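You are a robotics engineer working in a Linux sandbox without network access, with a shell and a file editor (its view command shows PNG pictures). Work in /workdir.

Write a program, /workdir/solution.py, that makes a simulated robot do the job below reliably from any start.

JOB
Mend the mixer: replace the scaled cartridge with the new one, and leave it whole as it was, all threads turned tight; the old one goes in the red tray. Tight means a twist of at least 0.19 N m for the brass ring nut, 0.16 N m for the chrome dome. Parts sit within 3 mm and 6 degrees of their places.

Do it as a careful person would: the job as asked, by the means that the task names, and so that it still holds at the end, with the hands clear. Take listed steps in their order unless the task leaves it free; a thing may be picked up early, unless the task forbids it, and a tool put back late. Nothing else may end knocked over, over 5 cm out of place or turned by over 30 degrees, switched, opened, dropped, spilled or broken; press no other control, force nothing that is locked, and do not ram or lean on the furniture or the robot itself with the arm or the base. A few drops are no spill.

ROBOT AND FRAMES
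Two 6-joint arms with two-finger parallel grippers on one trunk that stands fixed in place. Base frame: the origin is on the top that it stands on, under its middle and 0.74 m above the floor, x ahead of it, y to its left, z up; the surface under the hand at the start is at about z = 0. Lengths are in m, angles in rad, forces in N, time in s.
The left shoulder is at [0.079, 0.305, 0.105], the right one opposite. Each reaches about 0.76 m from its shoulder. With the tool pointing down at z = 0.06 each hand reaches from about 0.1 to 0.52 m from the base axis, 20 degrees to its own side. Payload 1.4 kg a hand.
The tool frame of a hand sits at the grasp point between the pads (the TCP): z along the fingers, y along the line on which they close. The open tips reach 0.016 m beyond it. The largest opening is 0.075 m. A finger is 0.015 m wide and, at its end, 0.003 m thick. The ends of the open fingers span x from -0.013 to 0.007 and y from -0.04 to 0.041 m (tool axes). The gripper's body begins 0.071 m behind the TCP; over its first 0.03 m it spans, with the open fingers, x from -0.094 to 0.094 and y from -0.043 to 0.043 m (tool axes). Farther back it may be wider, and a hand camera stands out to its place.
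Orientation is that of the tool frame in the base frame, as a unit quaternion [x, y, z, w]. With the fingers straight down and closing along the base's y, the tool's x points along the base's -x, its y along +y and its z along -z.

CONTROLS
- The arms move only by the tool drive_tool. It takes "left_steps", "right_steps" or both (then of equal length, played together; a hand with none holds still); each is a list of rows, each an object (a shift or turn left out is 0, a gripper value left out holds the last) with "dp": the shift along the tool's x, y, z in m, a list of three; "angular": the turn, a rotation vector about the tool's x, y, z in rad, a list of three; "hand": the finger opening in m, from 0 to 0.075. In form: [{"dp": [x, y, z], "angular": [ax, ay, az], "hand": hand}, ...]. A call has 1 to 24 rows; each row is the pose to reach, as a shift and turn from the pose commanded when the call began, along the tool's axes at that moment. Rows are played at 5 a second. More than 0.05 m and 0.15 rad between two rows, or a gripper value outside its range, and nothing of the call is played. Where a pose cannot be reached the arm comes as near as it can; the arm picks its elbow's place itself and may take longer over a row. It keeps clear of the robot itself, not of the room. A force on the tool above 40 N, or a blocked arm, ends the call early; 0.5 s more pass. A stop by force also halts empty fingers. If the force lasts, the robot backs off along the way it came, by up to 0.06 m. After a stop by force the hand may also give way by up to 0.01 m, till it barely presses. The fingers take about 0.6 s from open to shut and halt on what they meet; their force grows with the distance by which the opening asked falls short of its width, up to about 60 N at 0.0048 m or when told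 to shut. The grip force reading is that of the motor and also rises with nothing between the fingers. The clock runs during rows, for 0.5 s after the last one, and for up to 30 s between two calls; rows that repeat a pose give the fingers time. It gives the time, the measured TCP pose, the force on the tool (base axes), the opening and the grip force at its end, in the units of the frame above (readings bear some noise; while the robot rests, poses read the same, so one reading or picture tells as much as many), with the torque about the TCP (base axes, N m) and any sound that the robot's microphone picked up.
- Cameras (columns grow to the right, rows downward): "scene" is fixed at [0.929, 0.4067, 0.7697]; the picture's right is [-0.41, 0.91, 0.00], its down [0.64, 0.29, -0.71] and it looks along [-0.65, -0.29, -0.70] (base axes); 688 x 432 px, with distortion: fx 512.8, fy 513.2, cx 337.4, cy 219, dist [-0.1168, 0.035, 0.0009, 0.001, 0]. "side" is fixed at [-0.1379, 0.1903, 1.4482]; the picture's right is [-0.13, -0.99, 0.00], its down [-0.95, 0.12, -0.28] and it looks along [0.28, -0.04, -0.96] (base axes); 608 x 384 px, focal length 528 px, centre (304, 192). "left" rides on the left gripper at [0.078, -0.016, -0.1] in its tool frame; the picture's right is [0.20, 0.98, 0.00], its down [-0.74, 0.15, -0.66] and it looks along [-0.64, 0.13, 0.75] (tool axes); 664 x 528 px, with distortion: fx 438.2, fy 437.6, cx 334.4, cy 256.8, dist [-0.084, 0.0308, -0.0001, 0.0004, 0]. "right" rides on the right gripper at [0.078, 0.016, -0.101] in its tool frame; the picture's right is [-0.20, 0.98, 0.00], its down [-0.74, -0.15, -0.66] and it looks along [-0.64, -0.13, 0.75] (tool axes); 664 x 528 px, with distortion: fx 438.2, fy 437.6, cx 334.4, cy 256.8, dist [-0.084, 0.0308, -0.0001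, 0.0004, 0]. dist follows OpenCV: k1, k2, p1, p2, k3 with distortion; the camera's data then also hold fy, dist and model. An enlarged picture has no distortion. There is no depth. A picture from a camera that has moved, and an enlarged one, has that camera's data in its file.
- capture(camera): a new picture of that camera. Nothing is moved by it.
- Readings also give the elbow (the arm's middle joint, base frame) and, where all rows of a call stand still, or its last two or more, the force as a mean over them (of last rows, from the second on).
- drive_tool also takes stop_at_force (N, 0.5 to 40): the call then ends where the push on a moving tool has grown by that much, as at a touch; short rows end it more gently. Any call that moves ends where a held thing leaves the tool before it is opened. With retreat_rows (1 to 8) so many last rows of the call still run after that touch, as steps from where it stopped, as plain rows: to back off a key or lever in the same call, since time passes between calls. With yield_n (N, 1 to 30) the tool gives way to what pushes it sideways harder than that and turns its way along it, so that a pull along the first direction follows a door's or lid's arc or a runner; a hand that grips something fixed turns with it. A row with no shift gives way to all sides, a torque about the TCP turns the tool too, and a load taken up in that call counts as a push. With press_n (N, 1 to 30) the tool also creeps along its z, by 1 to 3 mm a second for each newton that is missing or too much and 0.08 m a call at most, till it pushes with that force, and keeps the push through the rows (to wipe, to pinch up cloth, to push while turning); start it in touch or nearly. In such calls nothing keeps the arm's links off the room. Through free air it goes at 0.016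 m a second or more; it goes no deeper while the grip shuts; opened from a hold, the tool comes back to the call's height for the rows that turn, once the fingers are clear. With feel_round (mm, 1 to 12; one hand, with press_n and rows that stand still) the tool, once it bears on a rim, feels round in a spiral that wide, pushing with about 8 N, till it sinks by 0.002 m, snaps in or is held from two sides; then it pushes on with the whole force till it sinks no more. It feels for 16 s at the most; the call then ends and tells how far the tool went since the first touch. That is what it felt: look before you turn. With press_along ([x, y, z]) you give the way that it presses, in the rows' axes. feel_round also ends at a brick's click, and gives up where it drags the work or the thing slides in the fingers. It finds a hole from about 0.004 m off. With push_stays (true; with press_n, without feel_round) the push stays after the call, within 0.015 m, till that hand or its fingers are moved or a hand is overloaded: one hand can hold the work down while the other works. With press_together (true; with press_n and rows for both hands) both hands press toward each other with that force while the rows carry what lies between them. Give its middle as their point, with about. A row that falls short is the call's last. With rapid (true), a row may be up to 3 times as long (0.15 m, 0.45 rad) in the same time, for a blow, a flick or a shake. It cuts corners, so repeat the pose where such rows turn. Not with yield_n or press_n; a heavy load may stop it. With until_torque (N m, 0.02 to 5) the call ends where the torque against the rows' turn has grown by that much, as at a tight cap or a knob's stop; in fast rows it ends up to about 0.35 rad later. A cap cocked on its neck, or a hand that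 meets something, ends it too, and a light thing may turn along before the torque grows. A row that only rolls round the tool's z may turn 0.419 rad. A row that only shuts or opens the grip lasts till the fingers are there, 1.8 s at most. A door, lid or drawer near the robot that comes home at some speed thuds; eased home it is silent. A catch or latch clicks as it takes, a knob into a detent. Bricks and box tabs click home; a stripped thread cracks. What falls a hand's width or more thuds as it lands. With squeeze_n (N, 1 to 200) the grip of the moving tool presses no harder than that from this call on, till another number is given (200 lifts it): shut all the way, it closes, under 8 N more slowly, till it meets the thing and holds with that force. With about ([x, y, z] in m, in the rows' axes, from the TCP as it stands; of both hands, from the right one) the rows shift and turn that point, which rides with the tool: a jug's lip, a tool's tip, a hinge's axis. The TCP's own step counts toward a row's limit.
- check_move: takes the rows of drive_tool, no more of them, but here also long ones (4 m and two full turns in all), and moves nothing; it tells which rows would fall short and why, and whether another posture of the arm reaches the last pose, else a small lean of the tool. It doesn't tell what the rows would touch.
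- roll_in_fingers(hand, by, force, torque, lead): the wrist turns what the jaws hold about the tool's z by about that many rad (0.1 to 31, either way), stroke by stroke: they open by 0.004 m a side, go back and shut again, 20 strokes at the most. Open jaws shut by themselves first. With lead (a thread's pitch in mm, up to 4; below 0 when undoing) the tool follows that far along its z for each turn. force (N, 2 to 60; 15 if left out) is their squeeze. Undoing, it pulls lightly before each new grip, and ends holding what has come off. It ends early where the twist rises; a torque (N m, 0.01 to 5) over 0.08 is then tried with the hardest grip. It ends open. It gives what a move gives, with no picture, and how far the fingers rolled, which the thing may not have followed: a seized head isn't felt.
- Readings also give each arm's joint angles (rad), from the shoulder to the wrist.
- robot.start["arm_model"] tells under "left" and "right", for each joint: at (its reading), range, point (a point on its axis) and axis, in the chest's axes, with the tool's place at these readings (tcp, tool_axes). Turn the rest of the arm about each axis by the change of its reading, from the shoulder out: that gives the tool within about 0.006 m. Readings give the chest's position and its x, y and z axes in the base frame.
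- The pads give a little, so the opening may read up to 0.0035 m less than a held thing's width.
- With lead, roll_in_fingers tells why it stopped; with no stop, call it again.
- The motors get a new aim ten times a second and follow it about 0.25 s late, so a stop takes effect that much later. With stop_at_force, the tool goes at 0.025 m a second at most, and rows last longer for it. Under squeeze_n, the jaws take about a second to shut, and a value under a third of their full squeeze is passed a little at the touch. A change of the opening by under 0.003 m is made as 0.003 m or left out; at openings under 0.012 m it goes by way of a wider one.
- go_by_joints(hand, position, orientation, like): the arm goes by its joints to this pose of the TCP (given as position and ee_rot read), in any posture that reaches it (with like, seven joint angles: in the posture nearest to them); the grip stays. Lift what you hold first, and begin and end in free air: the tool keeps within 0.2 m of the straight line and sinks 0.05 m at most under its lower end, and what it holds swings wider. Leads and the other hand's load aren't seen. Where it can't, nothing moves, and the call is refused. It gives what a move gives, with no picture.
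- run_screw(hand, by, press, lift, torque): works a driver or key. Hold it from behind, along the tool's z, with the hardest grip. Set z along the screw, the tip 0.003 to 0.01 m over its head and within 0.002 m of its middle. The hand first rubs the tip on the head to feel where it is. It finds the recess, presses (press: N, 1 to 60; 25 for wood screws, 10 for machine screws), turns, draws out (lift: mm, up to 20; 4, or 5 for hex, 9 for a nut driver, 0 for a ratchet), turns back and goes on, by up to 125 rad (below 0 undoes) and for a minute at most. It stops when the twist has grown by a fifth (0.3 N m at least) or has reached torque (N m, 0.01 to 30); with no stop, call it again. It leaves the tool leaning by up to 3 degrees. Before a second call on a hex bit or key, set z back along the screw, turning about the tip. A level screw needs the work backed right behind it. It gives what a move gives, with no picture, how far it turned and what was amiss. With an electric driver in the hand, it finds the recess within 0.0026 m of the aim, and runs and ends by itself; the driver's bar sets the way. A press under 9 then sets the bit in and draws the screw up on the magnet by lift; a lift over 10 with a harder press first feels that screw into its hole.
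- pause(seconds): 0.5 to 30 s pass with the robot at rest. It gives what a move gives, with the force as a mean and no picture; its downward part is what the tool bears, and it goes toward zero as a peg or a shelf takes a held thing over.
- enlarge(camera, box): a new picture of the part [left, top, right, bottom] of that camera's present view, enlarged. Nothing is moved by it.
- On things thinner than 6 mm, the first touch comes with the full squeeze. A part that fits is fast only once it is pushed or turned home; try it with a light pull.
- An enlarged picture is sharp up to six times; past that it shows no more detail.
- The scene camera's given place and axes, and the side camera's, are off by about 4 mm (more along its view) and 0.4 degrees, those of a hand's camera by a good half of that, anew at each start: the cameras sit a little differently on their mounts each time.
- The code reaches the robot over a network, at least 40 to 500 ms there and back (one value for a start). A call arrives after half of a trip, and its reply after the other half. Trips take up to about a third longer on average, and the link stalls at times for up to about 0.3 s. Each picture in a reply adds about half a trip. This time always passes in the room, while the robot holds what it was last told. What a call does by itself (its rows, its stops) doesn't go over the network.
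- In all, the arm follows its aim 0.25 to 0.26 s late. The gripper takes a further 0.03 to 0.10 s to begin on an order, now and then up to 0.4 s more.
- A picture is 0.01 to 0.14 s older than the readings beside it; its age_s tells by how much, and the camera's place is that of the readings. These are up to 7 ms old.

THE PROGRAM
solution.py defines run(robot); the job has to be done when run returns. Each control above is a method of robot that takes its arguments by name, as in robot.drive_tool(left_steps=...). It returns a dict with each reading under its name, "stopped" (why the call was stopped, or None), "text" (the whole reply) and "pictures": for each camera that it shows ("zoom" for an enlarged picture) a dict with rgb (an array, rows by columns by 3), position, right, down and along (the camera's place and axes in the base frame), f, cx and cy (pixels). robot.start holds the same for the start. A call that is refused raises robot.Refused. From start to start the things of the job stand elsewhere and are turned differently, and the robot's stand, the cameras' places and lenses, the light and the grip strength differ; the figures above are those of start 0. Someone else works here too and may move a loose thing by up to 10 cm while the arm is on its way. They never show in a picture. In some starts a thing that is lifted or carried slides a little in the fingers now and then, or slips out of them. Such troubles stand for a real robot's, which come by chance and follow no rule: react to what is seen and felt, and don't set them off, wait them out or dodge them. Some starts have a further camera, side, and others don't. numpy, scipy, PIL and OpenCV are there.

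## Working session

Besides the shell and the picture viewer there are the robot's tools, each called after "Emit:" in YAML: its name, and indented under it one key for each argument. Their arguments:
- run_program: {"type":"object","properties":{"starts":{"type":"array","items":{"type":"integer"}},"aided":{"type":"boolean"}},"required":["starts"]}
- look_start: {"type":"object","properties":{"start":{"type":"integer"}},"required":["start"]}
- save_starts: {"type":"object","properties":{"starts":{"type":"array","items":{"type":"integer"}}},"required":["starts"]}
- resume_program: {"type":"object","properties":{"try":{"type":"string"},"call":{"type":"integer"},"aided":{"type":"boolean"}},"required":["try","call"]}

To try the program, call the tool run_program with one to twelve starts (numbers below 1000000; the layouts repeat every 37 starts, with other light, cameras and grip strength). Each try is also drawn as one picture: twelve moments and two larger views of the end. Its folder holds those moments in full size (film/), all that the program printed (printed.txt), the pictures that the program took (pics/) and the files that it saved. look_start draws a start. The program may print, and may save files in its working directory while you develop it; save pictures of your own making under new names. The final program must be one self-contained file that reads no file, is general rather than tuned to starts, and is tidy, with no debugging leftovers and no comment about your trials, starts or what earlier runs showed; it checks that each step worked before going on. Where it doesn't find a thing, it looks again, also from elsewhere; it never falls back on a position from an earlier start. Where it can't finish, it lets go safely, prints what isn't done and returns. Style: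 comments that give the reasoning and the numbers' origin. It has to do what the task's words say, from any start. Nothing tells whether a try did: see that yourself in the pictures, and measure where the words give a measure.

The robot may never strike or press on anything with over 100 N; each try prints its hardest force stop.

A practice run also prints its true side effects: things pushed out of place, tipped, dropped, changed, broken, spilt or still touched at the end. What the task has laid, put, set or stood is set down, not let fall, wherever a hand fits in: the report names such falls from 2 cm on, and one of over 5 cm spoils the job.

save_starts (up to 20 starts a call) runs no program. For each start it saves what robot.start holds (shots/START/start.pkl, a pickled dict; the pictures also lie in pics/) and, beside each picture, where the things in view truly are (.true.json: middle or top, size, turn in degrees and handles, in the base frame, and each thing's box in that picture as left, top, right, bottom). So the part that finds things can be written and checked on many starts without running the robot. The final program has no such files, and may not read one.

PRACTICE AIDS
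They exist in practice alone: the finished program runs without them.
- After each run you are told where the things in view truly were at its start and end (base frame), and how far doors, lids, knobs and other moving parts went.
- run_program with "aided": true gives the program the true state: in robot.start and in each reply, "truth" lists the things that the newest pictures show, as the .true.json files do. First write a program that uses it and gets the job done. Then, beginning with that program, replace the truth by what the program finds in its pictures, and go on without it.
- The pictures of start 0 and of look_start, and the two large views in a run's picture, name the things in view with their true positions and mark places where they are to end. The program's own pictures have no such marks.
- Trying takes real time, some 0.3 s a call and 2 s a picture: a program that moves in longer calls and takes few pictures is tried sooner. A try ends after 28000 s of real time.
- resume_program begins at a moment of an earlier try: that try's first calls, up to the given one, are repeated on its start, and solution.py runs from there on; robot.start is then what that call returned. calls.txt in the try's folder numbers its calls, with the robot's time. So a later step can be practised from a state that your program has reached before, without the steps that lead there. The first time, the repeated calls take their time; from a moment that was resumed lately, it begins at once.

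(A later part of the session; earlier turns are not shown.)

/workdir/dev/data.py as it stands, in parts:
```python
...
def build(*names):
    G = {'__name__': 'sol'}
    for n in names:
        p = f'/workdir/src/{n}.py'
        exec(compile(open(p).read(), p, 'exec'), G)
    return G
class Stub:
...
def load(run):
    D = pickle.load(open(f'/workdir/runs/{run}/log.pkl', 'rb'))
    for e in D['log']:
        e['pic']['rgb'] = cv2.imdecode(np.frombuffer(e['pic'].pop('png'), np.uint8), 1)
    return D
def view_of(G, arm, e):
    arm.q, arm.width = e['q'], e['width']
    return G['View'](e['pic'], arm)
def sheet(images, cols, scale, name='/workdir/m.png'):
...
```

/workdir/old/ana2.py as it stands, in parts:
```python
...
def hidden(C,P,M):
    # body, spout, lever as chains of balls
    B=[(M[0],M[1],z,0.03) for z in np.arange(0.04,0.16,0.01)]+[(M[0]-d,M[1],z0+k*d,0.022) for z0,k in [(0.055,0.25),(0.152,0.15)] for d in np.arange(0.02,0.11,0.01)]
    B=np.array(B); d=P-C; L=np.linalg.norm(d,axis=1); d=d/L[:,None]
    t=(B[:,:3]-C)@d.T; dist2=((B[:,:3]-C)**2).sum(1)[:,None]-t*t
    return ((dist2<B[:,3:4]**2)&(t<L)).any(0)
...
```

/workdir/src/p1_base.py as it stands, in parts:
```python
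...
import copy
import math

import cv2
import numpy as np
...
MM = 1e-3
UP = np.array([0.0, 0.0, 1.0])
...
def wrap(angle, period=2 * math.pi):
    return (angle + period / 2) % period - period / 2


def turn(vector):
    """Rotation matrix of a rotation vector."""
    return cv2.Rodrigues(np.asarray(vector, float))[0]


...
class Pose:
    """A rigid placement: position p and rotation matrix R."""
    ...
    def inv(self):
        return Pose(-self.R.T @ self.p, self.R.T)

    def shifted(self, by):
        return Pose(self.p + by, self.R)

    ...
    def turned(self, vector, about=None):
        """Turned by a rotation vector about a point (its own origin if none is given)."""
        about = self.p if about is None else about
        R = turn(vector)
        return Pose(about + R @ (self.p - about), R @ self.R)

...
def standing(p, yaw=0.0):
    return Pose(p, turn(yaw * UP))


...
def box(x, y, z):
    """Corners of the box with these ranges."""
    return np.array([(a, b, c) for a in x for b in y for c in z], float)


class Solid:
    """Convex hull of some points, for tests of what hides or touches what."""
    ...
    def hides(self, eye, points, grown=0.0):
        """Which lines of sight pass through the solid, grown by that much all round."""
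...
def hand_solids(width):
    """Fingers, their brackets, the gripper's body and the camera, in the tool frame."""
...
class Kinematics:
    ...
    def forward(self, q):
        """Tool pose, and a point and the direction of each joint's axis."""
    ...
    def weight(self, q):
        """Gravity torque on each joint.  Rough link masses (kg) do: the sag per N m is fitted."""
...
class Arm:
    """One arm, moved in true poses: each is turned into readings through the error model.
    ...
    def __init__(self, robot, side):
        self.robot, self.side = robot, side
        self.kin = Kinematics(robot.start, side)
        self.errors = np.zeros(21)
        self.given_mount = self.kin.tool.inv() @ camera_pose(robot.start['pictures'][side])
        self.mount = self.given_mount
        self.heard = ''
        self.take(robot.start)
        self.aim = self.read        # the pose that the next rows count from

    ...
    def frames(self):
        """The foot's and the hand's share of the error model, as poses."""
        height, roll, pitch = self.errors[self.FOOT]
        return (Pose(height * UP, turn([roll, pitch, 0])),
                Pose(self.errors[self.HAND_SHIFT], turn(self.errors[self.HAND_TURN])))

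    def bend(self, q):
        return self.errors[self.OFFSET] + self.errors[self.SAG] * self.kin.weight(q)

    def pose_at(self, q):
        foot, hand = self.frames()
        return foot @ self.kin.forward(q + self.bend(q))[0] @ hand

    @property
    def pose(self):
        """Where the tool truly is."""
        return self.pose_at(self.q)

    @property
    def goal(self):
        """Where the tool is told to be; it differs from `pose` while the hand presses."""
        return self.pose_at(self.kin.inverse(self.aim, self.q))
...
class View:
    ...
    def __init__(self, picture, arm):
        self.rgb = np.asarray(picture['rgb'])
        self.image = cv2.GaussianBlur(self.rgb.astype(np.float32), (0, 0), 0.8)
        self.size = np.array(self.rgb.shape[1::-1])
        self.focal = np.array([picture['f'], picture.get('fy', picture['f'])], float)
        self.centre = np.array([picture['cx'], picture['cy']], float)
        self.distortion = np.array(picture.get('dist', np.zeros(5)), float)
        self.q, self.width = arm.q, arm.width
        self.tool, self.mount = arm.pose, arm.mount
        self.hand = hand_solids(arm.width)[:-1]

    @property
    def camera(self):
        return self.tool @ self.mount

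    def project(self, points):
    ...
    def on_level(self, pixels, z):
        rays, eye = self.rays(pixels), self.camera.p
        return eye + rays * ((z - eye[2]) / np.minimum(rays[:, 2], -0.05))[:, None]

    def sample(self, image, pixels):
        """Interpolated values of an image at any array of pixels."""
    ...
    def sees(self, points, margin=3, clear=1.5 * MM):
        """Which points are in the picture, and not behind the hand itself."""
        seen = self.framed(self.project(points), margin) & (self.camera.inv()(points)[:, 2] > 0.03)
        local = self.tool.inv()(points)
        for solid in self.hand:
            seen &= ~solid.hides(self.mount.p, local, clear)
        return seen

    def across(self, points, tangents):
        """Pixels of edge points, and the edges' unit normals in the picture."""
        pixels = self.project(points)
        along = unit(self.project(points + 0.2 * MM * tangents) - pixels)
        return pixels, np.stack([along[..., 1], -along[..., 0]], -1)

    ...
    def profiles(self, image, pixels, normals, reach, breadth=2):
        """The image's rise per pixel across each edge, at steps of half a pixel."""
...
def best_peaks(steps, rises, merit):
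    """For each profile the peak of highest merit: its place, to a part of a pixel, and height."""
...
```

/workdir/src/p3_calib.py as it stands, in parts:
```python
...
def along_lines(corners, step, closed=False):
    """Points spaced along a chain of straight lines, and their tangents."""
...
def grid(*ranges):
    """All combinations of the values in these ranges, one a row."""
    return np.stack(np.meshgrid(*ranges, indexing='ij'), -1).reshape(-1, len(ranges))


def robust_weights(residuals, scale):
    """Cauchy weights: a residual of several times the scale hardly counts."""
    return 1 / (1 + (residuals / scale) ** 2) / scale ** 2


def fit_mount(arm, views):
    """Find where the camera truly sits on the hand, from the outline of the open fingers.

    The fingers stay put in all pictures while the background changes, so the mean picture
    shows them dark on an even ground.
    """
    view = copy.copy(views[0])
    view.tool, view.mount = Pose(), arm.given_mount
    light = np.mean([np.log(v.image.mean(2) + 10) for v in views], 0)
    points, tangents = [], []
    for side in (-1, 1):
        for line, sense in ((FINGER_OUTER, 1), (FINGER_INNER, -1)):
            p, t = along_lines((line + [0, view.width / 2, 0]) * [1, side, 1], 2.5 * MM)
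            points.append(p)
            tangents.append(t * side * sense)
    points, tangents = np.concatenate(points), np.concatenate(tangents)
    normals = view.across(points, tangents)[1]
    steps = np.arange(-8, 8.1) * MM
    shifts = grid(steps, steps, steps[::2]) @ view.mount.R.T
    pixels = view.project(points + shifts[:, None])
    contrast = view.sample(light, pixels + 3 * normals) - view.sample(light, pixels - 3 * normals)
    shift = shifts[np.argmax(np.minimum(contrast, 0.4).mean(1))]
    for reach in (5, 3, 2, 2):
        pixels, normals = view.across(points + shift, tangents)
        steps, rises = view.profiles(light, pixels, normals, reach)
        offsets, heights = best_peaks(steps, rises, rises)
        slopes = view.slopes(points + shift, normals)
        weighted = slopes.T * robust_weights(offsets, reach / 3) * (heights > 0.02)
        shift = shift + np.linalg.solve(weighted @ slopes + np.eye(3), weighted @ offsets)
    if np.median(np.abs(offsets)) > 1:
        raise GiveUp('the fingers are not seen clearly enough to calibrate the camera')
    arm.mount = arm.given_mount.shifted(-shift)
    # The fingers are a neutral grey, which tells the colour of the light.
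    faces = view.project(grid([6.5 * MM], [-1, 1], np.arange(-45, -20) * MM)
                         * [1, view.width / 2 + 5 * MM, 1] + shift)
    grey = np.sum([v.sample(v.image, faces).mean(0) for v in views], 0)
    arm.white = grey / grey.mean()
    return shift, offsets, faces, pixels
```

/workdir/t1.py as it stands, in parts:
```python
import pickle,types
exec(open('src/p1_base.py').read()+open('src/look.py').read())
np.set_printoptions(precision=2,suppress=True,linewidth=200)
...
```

View /workdir/m.png

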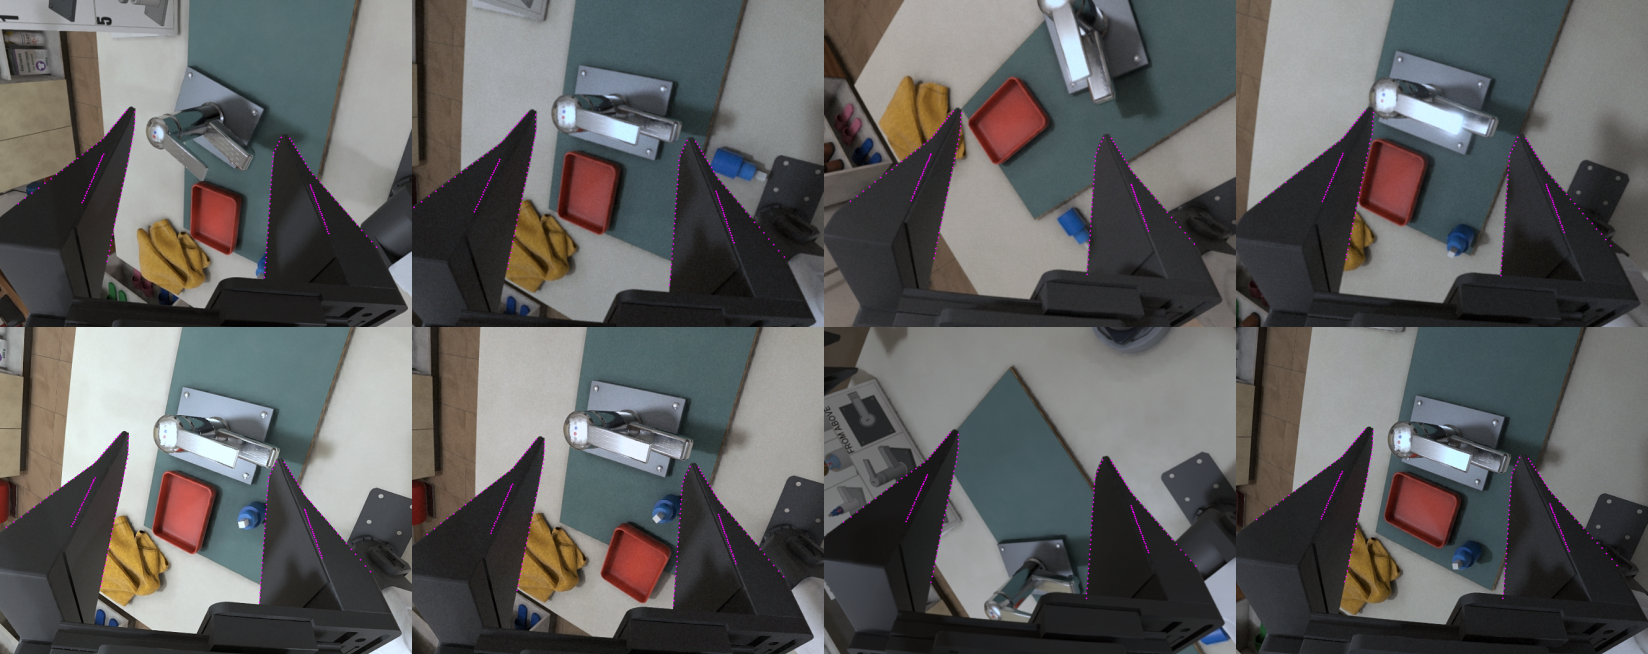

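```bash
cd /workdir/dev && cat > a4.py <<'EOF'
from data import *
G=build('p1_base','p2_views','p3_calib'); globals().update({k:v for k,v in G.items() if k!='__name__'})
ims=[]
for s in (0,3,9,20,27,32,7,33):
    D=load(f'024_start{s}'); arm=Arm(Stub(D['start']),'left')
    V=[view_of(G,arm,e) for e in D['log']]
    fit_mount(arm,V[:4])
    px=np.concatenate([cv2.GaussianBlur(v.image,(0,0),1.2)[::2,::2].reshape(-1,3) for v in V])/arm.white+4
    a=np.log(px[:,1]/px[:,0]); b=np.log(px[:,2]/px[:,1])
    H=np.histogram2d(b,a,400,[[-1.5,1.5],[-1.5,1.5]])[0]
    im=(np.log1p(H)/np.log1p(H.max())*255).astype(np.uint8)[::-1]; im=np.dstack([im]*3).copy()
    for k in np.arange(-1.5,1.5,0.25):
        j=int((k+1.5)/3*400); im[j,:,0]=120; im[:,j,0]=120
    im[200,:,1]=160; im[:,200,1]=160
    ims.append(im)
sheet(ims,4,1.0)
EOF
python3 a4.py
```

```text
(no output)
```

View /workdir/m.png

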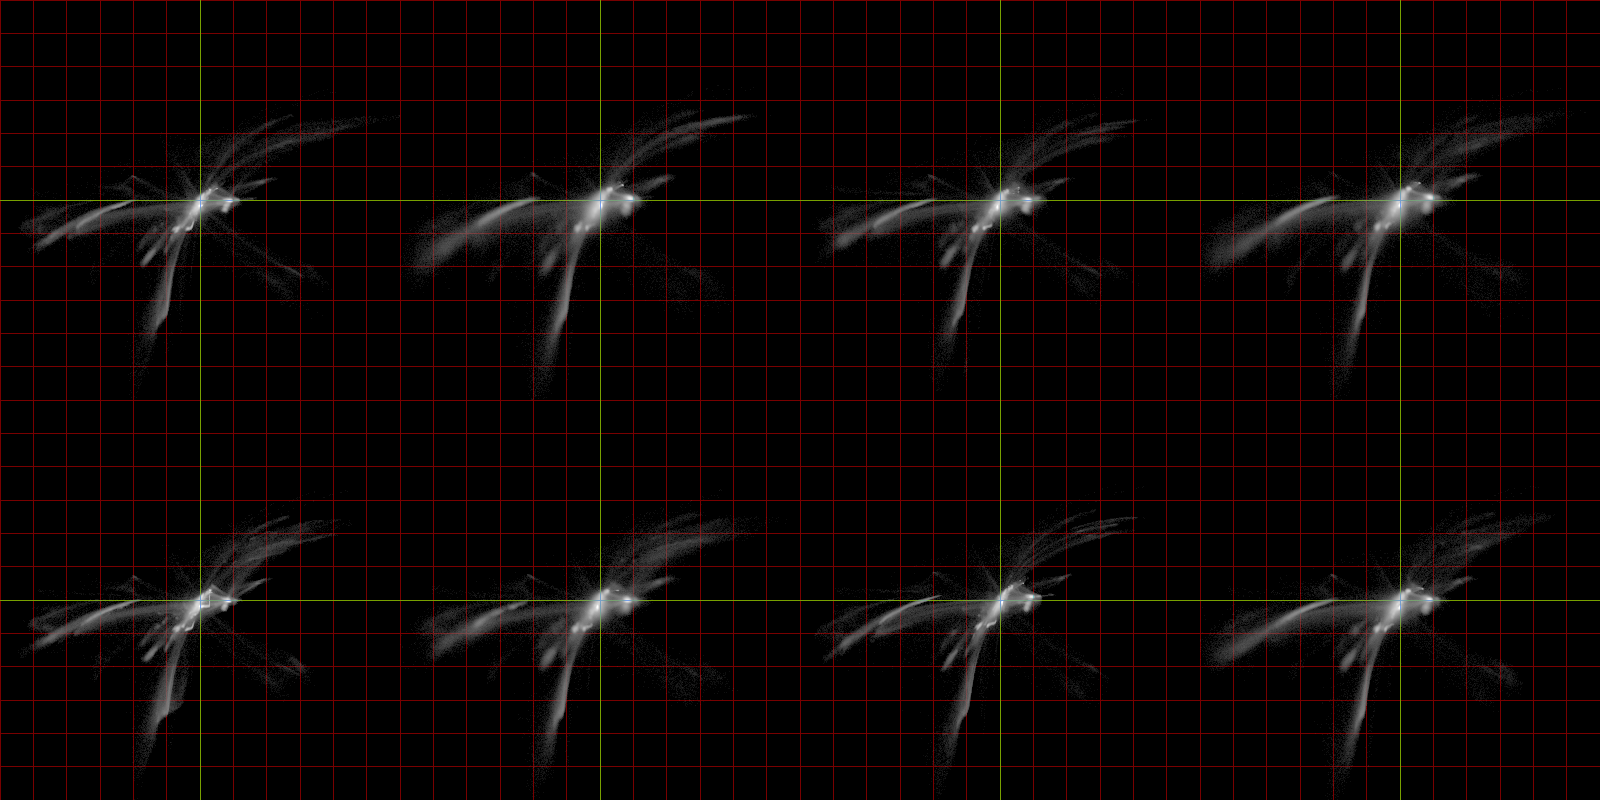

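```bash
cd /workdir/dev && cat > a5.py <<'EOF'
from data import *
G=build('p1_base','p2_views','p3_calib'); globals().update({k:v for k,v in G.items() if k!='__name__'})
ims=[]
for s,k in ((0,8),(3,14),(9,23)):
    D=load(f'024_start{s}'); arm=Arm(Stub(D['start']),'left')
    V=[view_of(G,arm,e) for e in D['log']]
    fit_mount(arm,V[:4])
    im=V[k].image/arm.white
    ims.append(np.clip(V[k].rgb/arm.white*1.3,0,255).astype(np.uint8))
    og=im@[1.25,-2,1.02]
    ims.append(np.clip(og*4+60,0,255).astype(np.uint8))
sheet(ims[::2]+ims[1::2],3,0.85)
EOF
python3 a5.py
```

```text
(no output)
```

View /workdir/m.png

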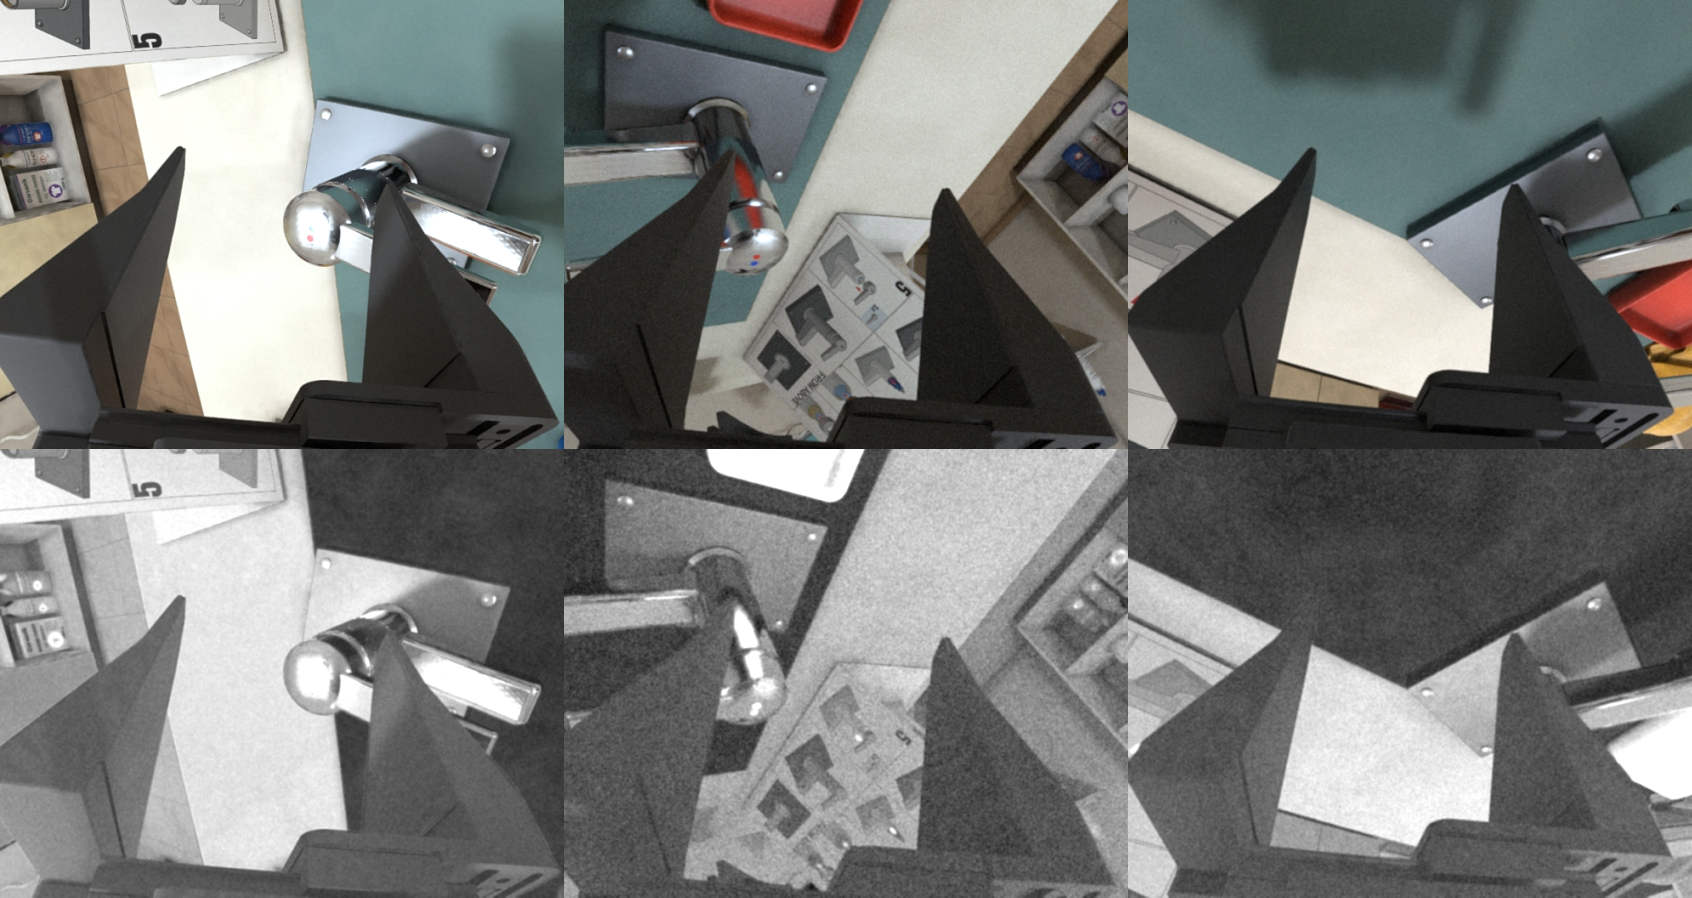

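```bash
cd /workdir && python3 - <<'EOF'
import re
p='src/p1_base.py'; s=open(p).read()
s=s.replace("""        self.rgb = np.asarray(picture['rgb'])
        self.image = cv2.GaussianBlur(self.rgb.astype(np.float32), (0, 0), 0.8)
        self.size = np.array(self.rgb.shape[1::-1])
""","""        self.rgb = np.asarray(picture['rgb'])
        self.size = np.array(self.rgb.shape[1::-1])
""")
s=s.replace("""        self.q, self.width = arm.q, arm.width
        self.tool, self.mount = arm.pose, arm.mount
        self.hand = hand_solids(arm.width)[:-1]

    @property
    def camera(self):
        return self.tool @ self.mount
""","""        self.arm, self.q, self.width = arm, arm.q, arm.width
        self.tool, self.slack = arm.pose, np.zeros(6)
        self.hand = hand_solids(arm.width)[:-1]

    @property
    def camera(self):
        return self.tool @ self.arm.mount

    def smooth(self, sigma=0.8):
        return cv2.GaussianBlur((self.rgb / self.arm.white).astype(np.float32), (0, 0), sigma)

    @cached_property
    def off_green(self):
        \"\"\"Zero on the board, lit or shaded (red 0.8, blue 0.98 of green); higher elsewhere.\"\"\"
        return self.smooth() @ np.float32([1.25, -2.0, 1.02])

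    @cached_property
    def colours(self):
        \"\"\"Masks by hue.  As log(G/R), log(B/G) the board measures 0.23, -0.02, the table 0, 0,
        the plate 0.08, 0.08, the tray -0.8, -0.1, a cartridge 0.7, 0.5 and brass -0.2, -0.5.\"\"\"
        red, green, blue = np.log(self.smooth(1.5) + 4).transpose(2, 0, 1)
        a, b = green - red, blue - green
        masks = {'green': (a - b > 0.13) & (a > 0.11) & (a < 0.38) & (b < 0.1) & (b > -0.18),
                 'red': (a < -0.4) & (b > 0.5 * a),
                 'blue': (a > 0.25) & (b > 0.22),
                 'brass': (a < -0.03) & (a > -0.5) & (b < -0.25)}
        return {name: cv2.medianBlur(mask.astype(np.uint8), 5) for name, mask in masks.items()}
""")
s=s.replace("solid.hides(self.mount.p, local, clear)","solid.hides(self.arm.mount.p, local, clear)")
s=s.replace("import math\n","import math\nfrom functools import cached_property\n")
s=s.replace("""        self.mount = self.given_mount
""","""        self.mount, self.white = self.given_mount, np.ones(3)
""")
s=s.replace("""    def pose_at(self, q):
        foot, hand = self.frames()
        return foot @ self.kin.forward(q + self.bend(q))[0] @ hand
""","""    def pose_at(self, q):
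        foot, hand = self.frames()
        return foot @ self.kin.forward(q + self.bend(q))[0] @ hand

    def twists(self, q):
        \"\"\"How the hand moves with each of the errors: (shift at the origin, turn), one a row.\"\"\"
        tool, points, axes = self.kin.forward(q + self.bend(q))
        joints = np.c_[np.cross(points, axes), axes]
        return np.r_[joints, joints * self.kin.weight(q)[:, None],
                     np.c_[tool.R.T, np.zeros((3, 3))], np.c_[np.cross(tool.p, tool.R.T), tool.R.T],
                     np.eye(6)[2:5]]
""")
open(p,'w').write(s)
p='src/p3_calib.py'; s=open(p).read()
s=s.replace("view.tool, view.mount = Pose(), arm.given_mount\n    light = np.mean([np.log(v.image.mean(2) + 10) for v in views], 0)","view.tool, arm.mount = Pose(), arm.given_mount\n    light = np.mean([np.log(v.smooth().mean(2) + 10) for v in views], 0)")
s=s.replace("grid(steps, steps, steps[::2]) @ view.mount.R.T","grid(steps, steps, 1.5 * steps[::2]) @ arm.mount.R.T")
s=s.replace("v.sample(v.image, faces)","v.sample(v.rgb, faces)")
s=s.replace("    return shift, offsets, faces, pixels\n","")
s+='''

class Plan:
    """The table seen from above, as a map of cells, from some pictures."""
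    CELL = 4 * MM

    def __init__(self, views, middle, reach, level):
        steps = np.arange(-reach, reach, self.CELL)
        self.cells = grid(middle[0] + steps, middle[1] + steps, [level])
        self.views, self.shape = views, (len(steps), len(steps))
        self.seen = np.array([view.sees(self.cells) for view in views])

    def share(self, colour):
        """In what share of the pictures that show a cell it has this colour."""
        hits = [view.sample(view.colours[colour], view.project(self.cells)) for view in self.views]
        return (hits * self.seen).sum(0) / np.maximum(self.seen.sum(0), 1)

    def rectangle(self, evidence, size):
        """Pose of the rectangle that covers the most evidence, and that sum over its area."""
        evidence = (evidence * self.seen.any(0)).reshape(self.shape).astype(np.float32)
        half = math.ceil(math.hypot(*size) / 2 / self.CELL)
        steps = np.arange(-half, half + 1) * self.CELL
        best = None, -1.0
        for yaw in np.radians(np.arange(0, 180, 2)):
            inset = np.array(size) / 2 - np.abs(grid(steps, steps) @ turn(yaw * UP)[:2, :2])
            kernel = np.clip(inset.min(1) / self.CELL + 0.5, 0, 1).reshape(len(steps), -1)
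            sums = cv2.filter2D(evidence, -1, kernel / kernel.sum(), borderType=cv2.BORDER_CONSTANT)
            if sums.max() > best[1]:
                best = standing(self.cells[sums.argmax()] * [1, 1, 0], yaw), sums.max()
        return best


class Landmark:
    """A flat rectangle of known size and height whose edges the arm is calibrated against."""

    def __init__(self, size, level, green_inside, pose):
        self.size, self.level, self.green_inside, self.pose = size, level, green_inside, pose
        corners = np.array([(1, 1, 0), (-1, 1, 0), (-1, -1, 0), (1, -1, 0)]) * [*size, 0] / 2
        self.points, tangents = along_lines(corners + level * UP, sum(size) / 90, closed=True)
        self.tangents = -tangents

    def covers(self, points, margin=0.0):
        return (np.abs(self.pose.inv()(points)[:, :2]) < np.array(self.size) / 2 + margin).all(1)

    def edges(self, view, reach, hidden):
        """Outline points, their normals in the picture, and how far off the edge is found."""
        points = self.pose(self.points)
        shown = view.sees(points, -reach if reach > 15 else reach + 3, 0 if reach > 15 else 3 * MM)
        shown &= ~hidden(view.camera.p, points)
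        pixels, normals = view.across(points[shown], self.tangents[shown] @ self.pose.R.T)
        if reach > 15:
            # Far from the fit, the board's edge is where the last green ends, going outward.
            steps, rises = view.profiles(-view.colours['green'].astype(np.float32), pixels, normals, reach, 1)
            offsets, heights = best_peaks(steps, rises, (rises > 0.3) * (steps + reach + 1))
            found = heights > 0.3
            found &= view.sees(view.on_level(pixels + (offsets + 4)[:, None] * normals, self.level), 5, 3 * MM)
        else:
            steps, rises = view.profiles(view.off_green, pixels, normals, reach, 3)
            if self.green_inside:
                # The wooden rim gives a second rise farther out: take the first clear one.
                merit = (rises > 0.45 * rises.max(1, keepdims=True)) * (reach + 1 - steps)
            else:
                rises = -rises
                merit = rises
            offsets, heights = best_peaks(steps, rises, merit)
            found = heights > 2.0
        return points[shown][found], normals[found], offsets[found], shown.sum()


# What each of the arm's errors is expected to be at most, as a standard deviation.
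ERROR_SPREAD = np.r_[np.radians([0.01, 3, 3, 3, 3, 3]), np.radians([0.001, 0.3, 0.3, 1, 1, 1]),
                     [3 * MM] * 3, np.radians([0.3] * 3), 1 * MM, np.radians([0.1, 0.1])]
SLACK = np.radians([0.15] * 6)


def calibrate(arm, views, landmarks, reaches, hidden):
    """Fit the arm's errors and the landmarks' places so that all pictures agree (Gauss-Newton).

    Each picture also gets a little slack of its own in each joint, for what the model lacks.
    """
    first_view = 21 + 3 * len(landmarks)
    spread = np.r_[ERROR_SPREAD, np.ones(first_view - 21), np.tile(SLACK, len(views))]
    for reach in reaches:
        rows, misses, tried = [], [], 0
        for i, view in enumerate(views):
            twists = arm.twists(view.q + view.slack)
            for k, landmark in enumerate(landmarks):
                points, normals, offsets, count = landmark.edges(view, reach, hidden)
                slopes = view.slopes(points, normals)
                row = np.zeros((len(points), len(spread)))
                row[:, :21] = -np.c_[slopes, np.cross(points, slopes)] @ twists.T
                row[:, 21 + 3 * k:][:, :3] = np.c_[slopes[:, :2], np.cross(points - landmark.pose.p, slopes)[:, 2]]
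                row[:, first_view + 6 * i:][:, :6] = row[:, :6]
                rows.append(row)
                misses.append(offsets)
                tried += count
        rows, misses = np.concatenate(rows), np.concatenate(misses)
        now = np.concatenate([arm.errors, np.zeros(first_view - 21), *[v.slack for v in views]])
        step = np.zeros(len(spread))
        for scale in np.geomspace(reach / 2, max(reach / 12, 0.7), 6):
            # Neighbouring points share their errors, so each counts for a fraction only.
            weighted = rows.T * robust_weights(misses - rows @ step, scale) / 4
            step = np.linalg.solve(weighted @ rows + np.diag(spread ** -2), weighted @ misses - now / spread ** 2)
        arm.errors = arm.errors + step[:21]
        for landmark, (x, y, yaw) in zip(landmarks, step[21:first_view].reshape(-1, 3)):
            landmark.pose = landmark.pose.turned(yaw * UP).shifted([x, y, 0])
        for view, slack in zip(views, step[first_view:].reshape(-1, 6)):
            view.slack = view.slack + slack
            view.tool = arm.pose_at(view.q + view.slack)
    return np.sum(np.abs(misses - rows @ step) < 1.0) / max(tried, 1)


BOARD_SIZE, BOARD_TOP = (0.5978, 0.2578), 10 * MM
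PLATE_SIZE, PLATE_TOP = (0.16, 0.12), 22.7 * MM
'''
open(p,'w').write(s)
EOF
cd dev && cat > a6.py <<'EOF'
from data import *
import time
G=build('p1_base','p2_views','p3_calib'); globals().update({k:v for k,v in G.items() if k!='__name__'})
ims=[]
none=lambda eye,p: np.zeros(len(p),bool)
def overlay(v,L):
    im=np.clip(v.rgb/v.arm.white,0,255).astype(np.uint8).copy()
    for l in L:
        for u in v.project(l.pose(l.points)):
            if abs(u).max()<2000: cv2.circle(im,tuple(int(round(c)) for c in u),2,(255,0,255),-1)
    return im
for s in (0,3,9,20,27,32,7,33):
    D=load(f'024_start{s}'); arm=Arm(Stub(D['start']),'left'); T={t['name']:t for e in D['log'] for t in e['truth']}
    V=[view_of(G,arm,e) for e in D['log']]
    fit_mount(arm,V[:4]); t0=time.time()
    plan=Plan(V[:4],arm.kin.points[0]+[0.25,-0.1,0],0.6,BOARD_TOP)
    pose,sc=plan.rectangle(1.3*plan.share('green')-0.3,BOARD_SIZE)
    board=Landmark(BOARD_SIZE,BOARD_TOP,True,pose); p0=pose
    q=calibrate(arm,V[:4],[board],(70,70,40,20,8,4),none)
    plan=Plan(V[:4],board.pose.p,0.35,BOARD_TOP)
    g=plan.share('green'); r=plan.share('red')
    pl,sc2=plan.rectangle(board.covers(plan.cells,-0.005)*np.clip(1-3*g-3*r,-1,1),PLATE_SIZE)
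    def rel(p,yaw): 
        d=np.array(p[:2])-arm.kin.points[0][:2]; return np.r_[np.hypot(*d)*1e3,np.degrees(np.arctan2(d[1],d[0])),np.degrees(wrap(yaw-np.arctan2(d[1],d[0]),np.pi))]
    print(s,round(sc,2),round(q,2),round(sc2,2),'board',rel(p0.p,p0.yaw)-rel(T['tap board']['centre'],np.pi/2),rel(board.pose.p,board.pose.yaw)-rel(T['tap board']['centre'],np.pi/2),'plate',rel(pl.p,pl.yaw)-rel(T['chrome dome']['centre'],np.radians(T['basin mixer']['yaw'])),np.degrees(arm.errors[:6]),round(time.time()-t0,1))
    plate=Landmark(PLATE_SIZE,PLATE_TOP,False,pl)
    ims+=[overlay(v,[board,plate]) for v in (V[2],V[10])]
sheet(ims,4,0.55)
EOF
python3 a6.py
```

```text
0 0.48 0.8 0.72 board [-7.932 -4.235  2.235] [11.309  3.113 -1.851] plate [16.769  2.904  0.096] [ 0.    -0.857 -0.435 -2.526  2.1   -0.873] 1.4
3 0.64 0.85 0.86 board [38.374 -3.651  3.651] [-11.159  -1.628   1.114] plate [-6.097 -0.827  2.827] [ 0.    -0.949  0.007  3.488 -0.842 -2.637] 1.4
9 0.61 0.8 0.69 board [-3.122 -2.     0.   ] [-1.818  0.602  0.404] plate [ 2.095  1.164 -0.164] [ 0.     0.623 -2.054  1.323  1.201  0.034] 1.6
20 0.63 0.31 0.91 board [81.311 -9.275 11.275] [ 97.05  -15.311  14.58 ] plate [30.448 -3.584 -0.416] [-0.    -3.264 -4.412  5.042 -2.567  2.019] 1.4
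27 0.57 0.88 0.86 board [-0.982 -2.804  0.804] [-0.349  0.42  -0.715] plate [2.  1.2 0.8] [ 0.    -1.037 -0.083  0.129  1.591  0.368] 1.3
32 0.62 0.8 0.85 board [ 7.005 -3.507 -2.493] [-7.898  0.637 -0.232] plate [-1.215  2.056 -0.056] [ 0.    -1.329 -0.034  1.748  3.429 -1.9  ] 1.4
7 0.67 0.81 0.71 board [ 4.479 -1.477 -0.523] [ 1.08  -0.239  0.018] plate [4.382 0.404 0.596] [-0.    -0.479 -0.97   0.616  0.43   1.553] 1.5
33 0.56 0.95 0.87 board [-6.093  0.99  -0.99 ] [ 3.954 -0.769 -0.038] plate [ 9.704 -0.669  2.669] [-0.    -0.869 -0.618  0.223 -1.125  0.729] 1.3
```

View /workdir/m.png

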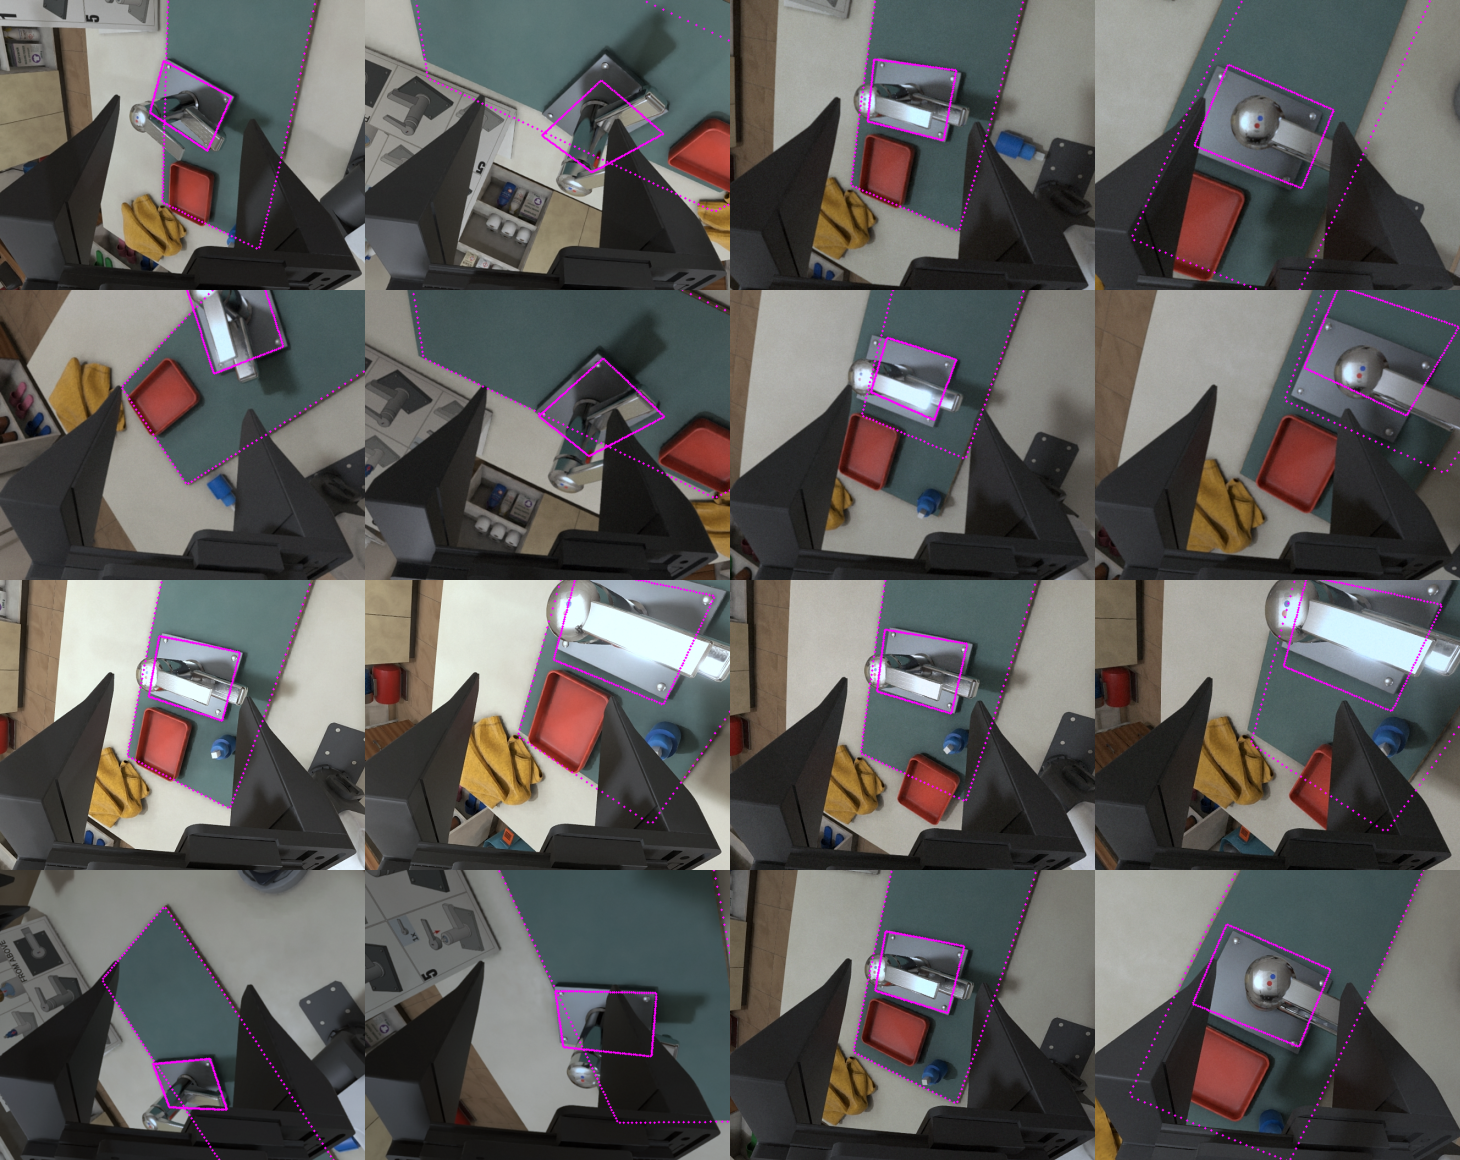

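```bash
cd /workdir/dev && cat > a6.py <<'EOF'
from data import *
import time
G=build('p1_base','p2_views','p3_calib'); globals().update({k:v for k,v in G.items() if k!='__name__'})
ims=[]
none=lambda eye,p: np.zeros(len(p),bool)
def overlay(v,L):
    im=np.clip(v.rgb/v.arm.white,0,255).astype(np.uint8).copy()
    for l in L:
        for u in v.project(l.pose(l.points)):
            if abs(u).max()<2000: cv2.circle(im,tuple(int(round(c)) for c in u),2,(255,0,255),-1)
    return im
def cyl(r,z0,z1): return [(r*np.cos(a),r*np.sin(a),z) for a in np.arange(12)*np.pi/6 for z in (z0,z1)]
SOL=[Solid(cyl(0.026,0.025,0.168)),Solid(np.r_[box((0,),(-.018,.018),(0.04,0.075)),box((0.116,),(-.018,.018),(0.055,0.09))]),Solid(box((0,0.096),(-.014,.014),(0.145,0.17))),Solid(box((-.08,.08),(-.06,.06),(0.01,0.018)))]
def fit(s,sel=None,verbose=True,GG=G):
    D=load(f'024_start{s}'); arm=Arm(Stub(D['start']),'left'); T={t['name']:t for e in D['log'] for t in e['truth']}
    V=[view_of(G,arm,e) for e in D['log']]
    fit_mount(arm,V[:4]); t0=time.time()
    plan=Plan(V[:4],arm.kin.points[0]+[0.25,-0.1,0],0.6,BOARD_TOP)
    pose,sc=plan.rectangle(1.1*plan.share('green')-0.1,BOARD_SIZE)
    board=Landmark(BOARD_SIZE,BOARD_TOP,True,pose); p0=pose
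    q=calibrate(arm,V[:4],[board],(150,150,80,40,20,8),none)
    U=V[:22] if sel is None else [V[i] for i in sel]
    for v in V: v.tool=arm.pose_at(v.q+v.slack)
    q1=calibrate(arm,U,[board],(100,50,20,8),none)
    plan=Plan(U,board.pose.p,0.35,BOARD_TOP)
    g=plan.share('green'); r=plan.share('red')
    pl,sc2=plan.rectangle(board.covers(plan.cells,-0.005)*np.clip(1-3*g-3*r,-1,1),PLATE_SIZE)
    if abs(wrap(pl.yaw-np.pi))>1.5: pl=pl.turned(np.pi*UP)
    plate=Landmark(PLATE_SIZE,PLATE_TOP,False,pl)
    def hidden(eye,p):
        I=plate.pose.inv(); return np.any([so.hides(I(eye),I(p),0.002) for so in SOL],0)
    q2=calibrate(arm,U,[board,plate],(14,8,4,3,2.5),hidden)
    def rel(p,yaw): 
        d=np.array(p[:2])-arm.kin.points[0][:2]; return np.r_[np.hypot(*d)*1e3,np.degrees(np.arctan2(d[1],d[0])),np.degrees(wrap(yaw-np.arctan2(d[1],d[0]),np.pi))]
    tm=rel(T['chrome dome']['centre'],np.radians(T['basin mixer']['yaw']))
    if verbose:
        print(s,np.array([sc,q,q1,sc2,q2]),'board',rel(board.pose.p,board.pose.yaw)-rel(T['tap board']['centre'],np.pi/2),'plate0',rel(pl.p,pl.yaw)-tm,'plate',rel(plate.pose.p,plate.pose.yaw)-tm,round(time.time()-t0,1))
        e=arm.errors; print('    off',np.degrees(e[:6]),'sag',np.degrees(e[6:12]),'hand',e[12:15]*1e3,np.degrees(e[15:18]),'foot',e[18]*1e3,np.degrees(e[19:]),'slack',np.degrees(np.std([v.slack for v in U],0)))
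    for v in V:
        if v not in U: v.tool=arm.pose_at(v.q)
    return arm,V,board,plate,hidden
if __name__=='__main__':
    np.set_printoptions(precision=2)
    for s in (0,3,9,20,27,32,7,33):
        arm,V,board,plate,hidden=fit(s)
        ims+=[overlay(v,[board,plate]) for v in (V[23],V[30])]
    sheet(ims,4,0.55)
EOF
python3 a6.py
```

```text
0 [0.56 0.79 0.68 0.67 0.82] board [11.15  1.85 -1.69] plate0 [14.83  2.   -1.  ] plate [12.02  1.26 -0.83] 3.7
    off [-0.    0.09 -1.71 -2.4   1.52 -1.79] sag [ 0.   -0.02  0.21 -0.17  0.1   0.01] hand [ 0.56  0.41 -0.82] [-0.04  0.09  0.01] foot -0.10970459410613972 [-0.08 -0.08] slack [0.06 0.06 0.06 0.07 0.07 0.05]
3 [0.69 0.84 0.82 0.85 0.93] board [-10.16  -1.06   0.83] plate0 [-9.68 -0.79  2.79] plate [-10.31  -0.73   0.53] 4.2
    off [ 0.    0.65 -1.87  3.44 -0.74 -2.38] sag [0.   0.06 0.24 0.28 0.2  0.05] hand [-0.54  0.38 -0.27] [-0.02  0.23  0.02] foot -0.8963532635348885 [ 0.04 -0.3 ] slack [0.07 0.07 0.07 0.08 0.07 0.06]
9 [0.66 0.79 0.68 0.69 0.79] board [ 0.73  0.31 -0.31] plate0 [1.27 0.72 0.28] plate [ 1.04  0.26 -0.08] 4.0
    off [-0.    0.32 -0.8   0.22  0.65 -0.8 ] sag [ 0.    0.02  0.08  0.15 -0.11 -0.01] hand [ 0.46 -0.98 -2.97] [-0.02 -0.02  0.02] foot -0.3264422559714876 [ 0.04 -0.24] slack [0.06 0.04 0.05 0.05 0.06 0.06]
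20 [0.68 0.78 0.78 0.86 0.94] board [-12.84  -2.81   3.21] plate0 [-12.05  -2.21   4.21] plate [-16.05  -2.55   2.98] 3.5
    off [-0.   -0.46 -0.93  5.31 -0.56  4.4 ] sag [ 0.    0.1   0.23 -0.01  0.23  0.14] hand [ 1.03 -0.36 -0.72] [ 0.02 -0.07 -0.04] foot -0.6564139393261658 [-0.23 -0.01] slack [0.07 0.07 0.07 0.1  0.15 0.12]
27 [0.63 0.88 0.86 0.84 0.96] board [ 1.01  1.23 -0.92] plate0 [3.98 1.04 0.96] plate [ 2.77  1.08 -0.75] 3.3
    off [-0.    0.52 -2.74  0.11  1.9   1.03] sag [ 0.    0.03  0.32 -0.09  0.42  0.02] hand [-0.21  0.3   0.88] [-0.25 -0.05 -0.01] foot -0.17373159818464487 [-0.01 -0.22] slack [0.08 0.06 0.04 0.05 0.06 0.06]
32 [0.68 0.8  0.86 0.82 0.96] board [-5.73  1.63 -0.7 ] plate0 [-1.93  1.69  0.31] plate [-3.91  1.73 -0.77] 3.3
    off [ 0.    0.36 -2.35  1.34  3.61 -1.28] sag [0.   0.05 0.29 0.2  0.29 0.02] hand [0.07 0.82 0.52] [-0.28 -0.14  0.01] foot -0.4644458740910603 [-0.02 -0.27] slack [0.08 0.06 0.05 0.06 0.08 0.06]
7 [0.72 0.82 0.68 0.69 0.81] board [ 3.18  0.1  -0.02] plate0 [4.28 0.74 0.26] plate [3.11 0.19 0.06] 3.9
    off [ 0.    0.   -1.34  0.21  0.54  1.81] sag [ 0.    0.03  0.13  0.13  0.28 -0.  ] hand [-0.82  1.17 -1.5 ] [-0.04 -0.05 -0.03] foot -0.43131825770784854 [-0.03 -0.1 ] slack [0.07 0.06 0.05 0.04 0.06 0.04]
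33 [0.62 0.95 0.9  0.86 0.97] board [ 5.6   0.42 -0.64] plate0 [ 7.3  -0.25  2.25] plate [ 7.04  0.02 -0.21] 3.5
    off [ 0.    0.65 -2.71 -0.37 -0.74  1.36] sag [0.   0.03 0.29 0.06 0.37 0.04] hand [-0.64  0.12  0.57] [-0.22  0.11 -0.01] foot -0.16860188057293632 [ 0.12 -0.27] slack [0.06 0.06 0.06 0.07 0.07 0.05]
```

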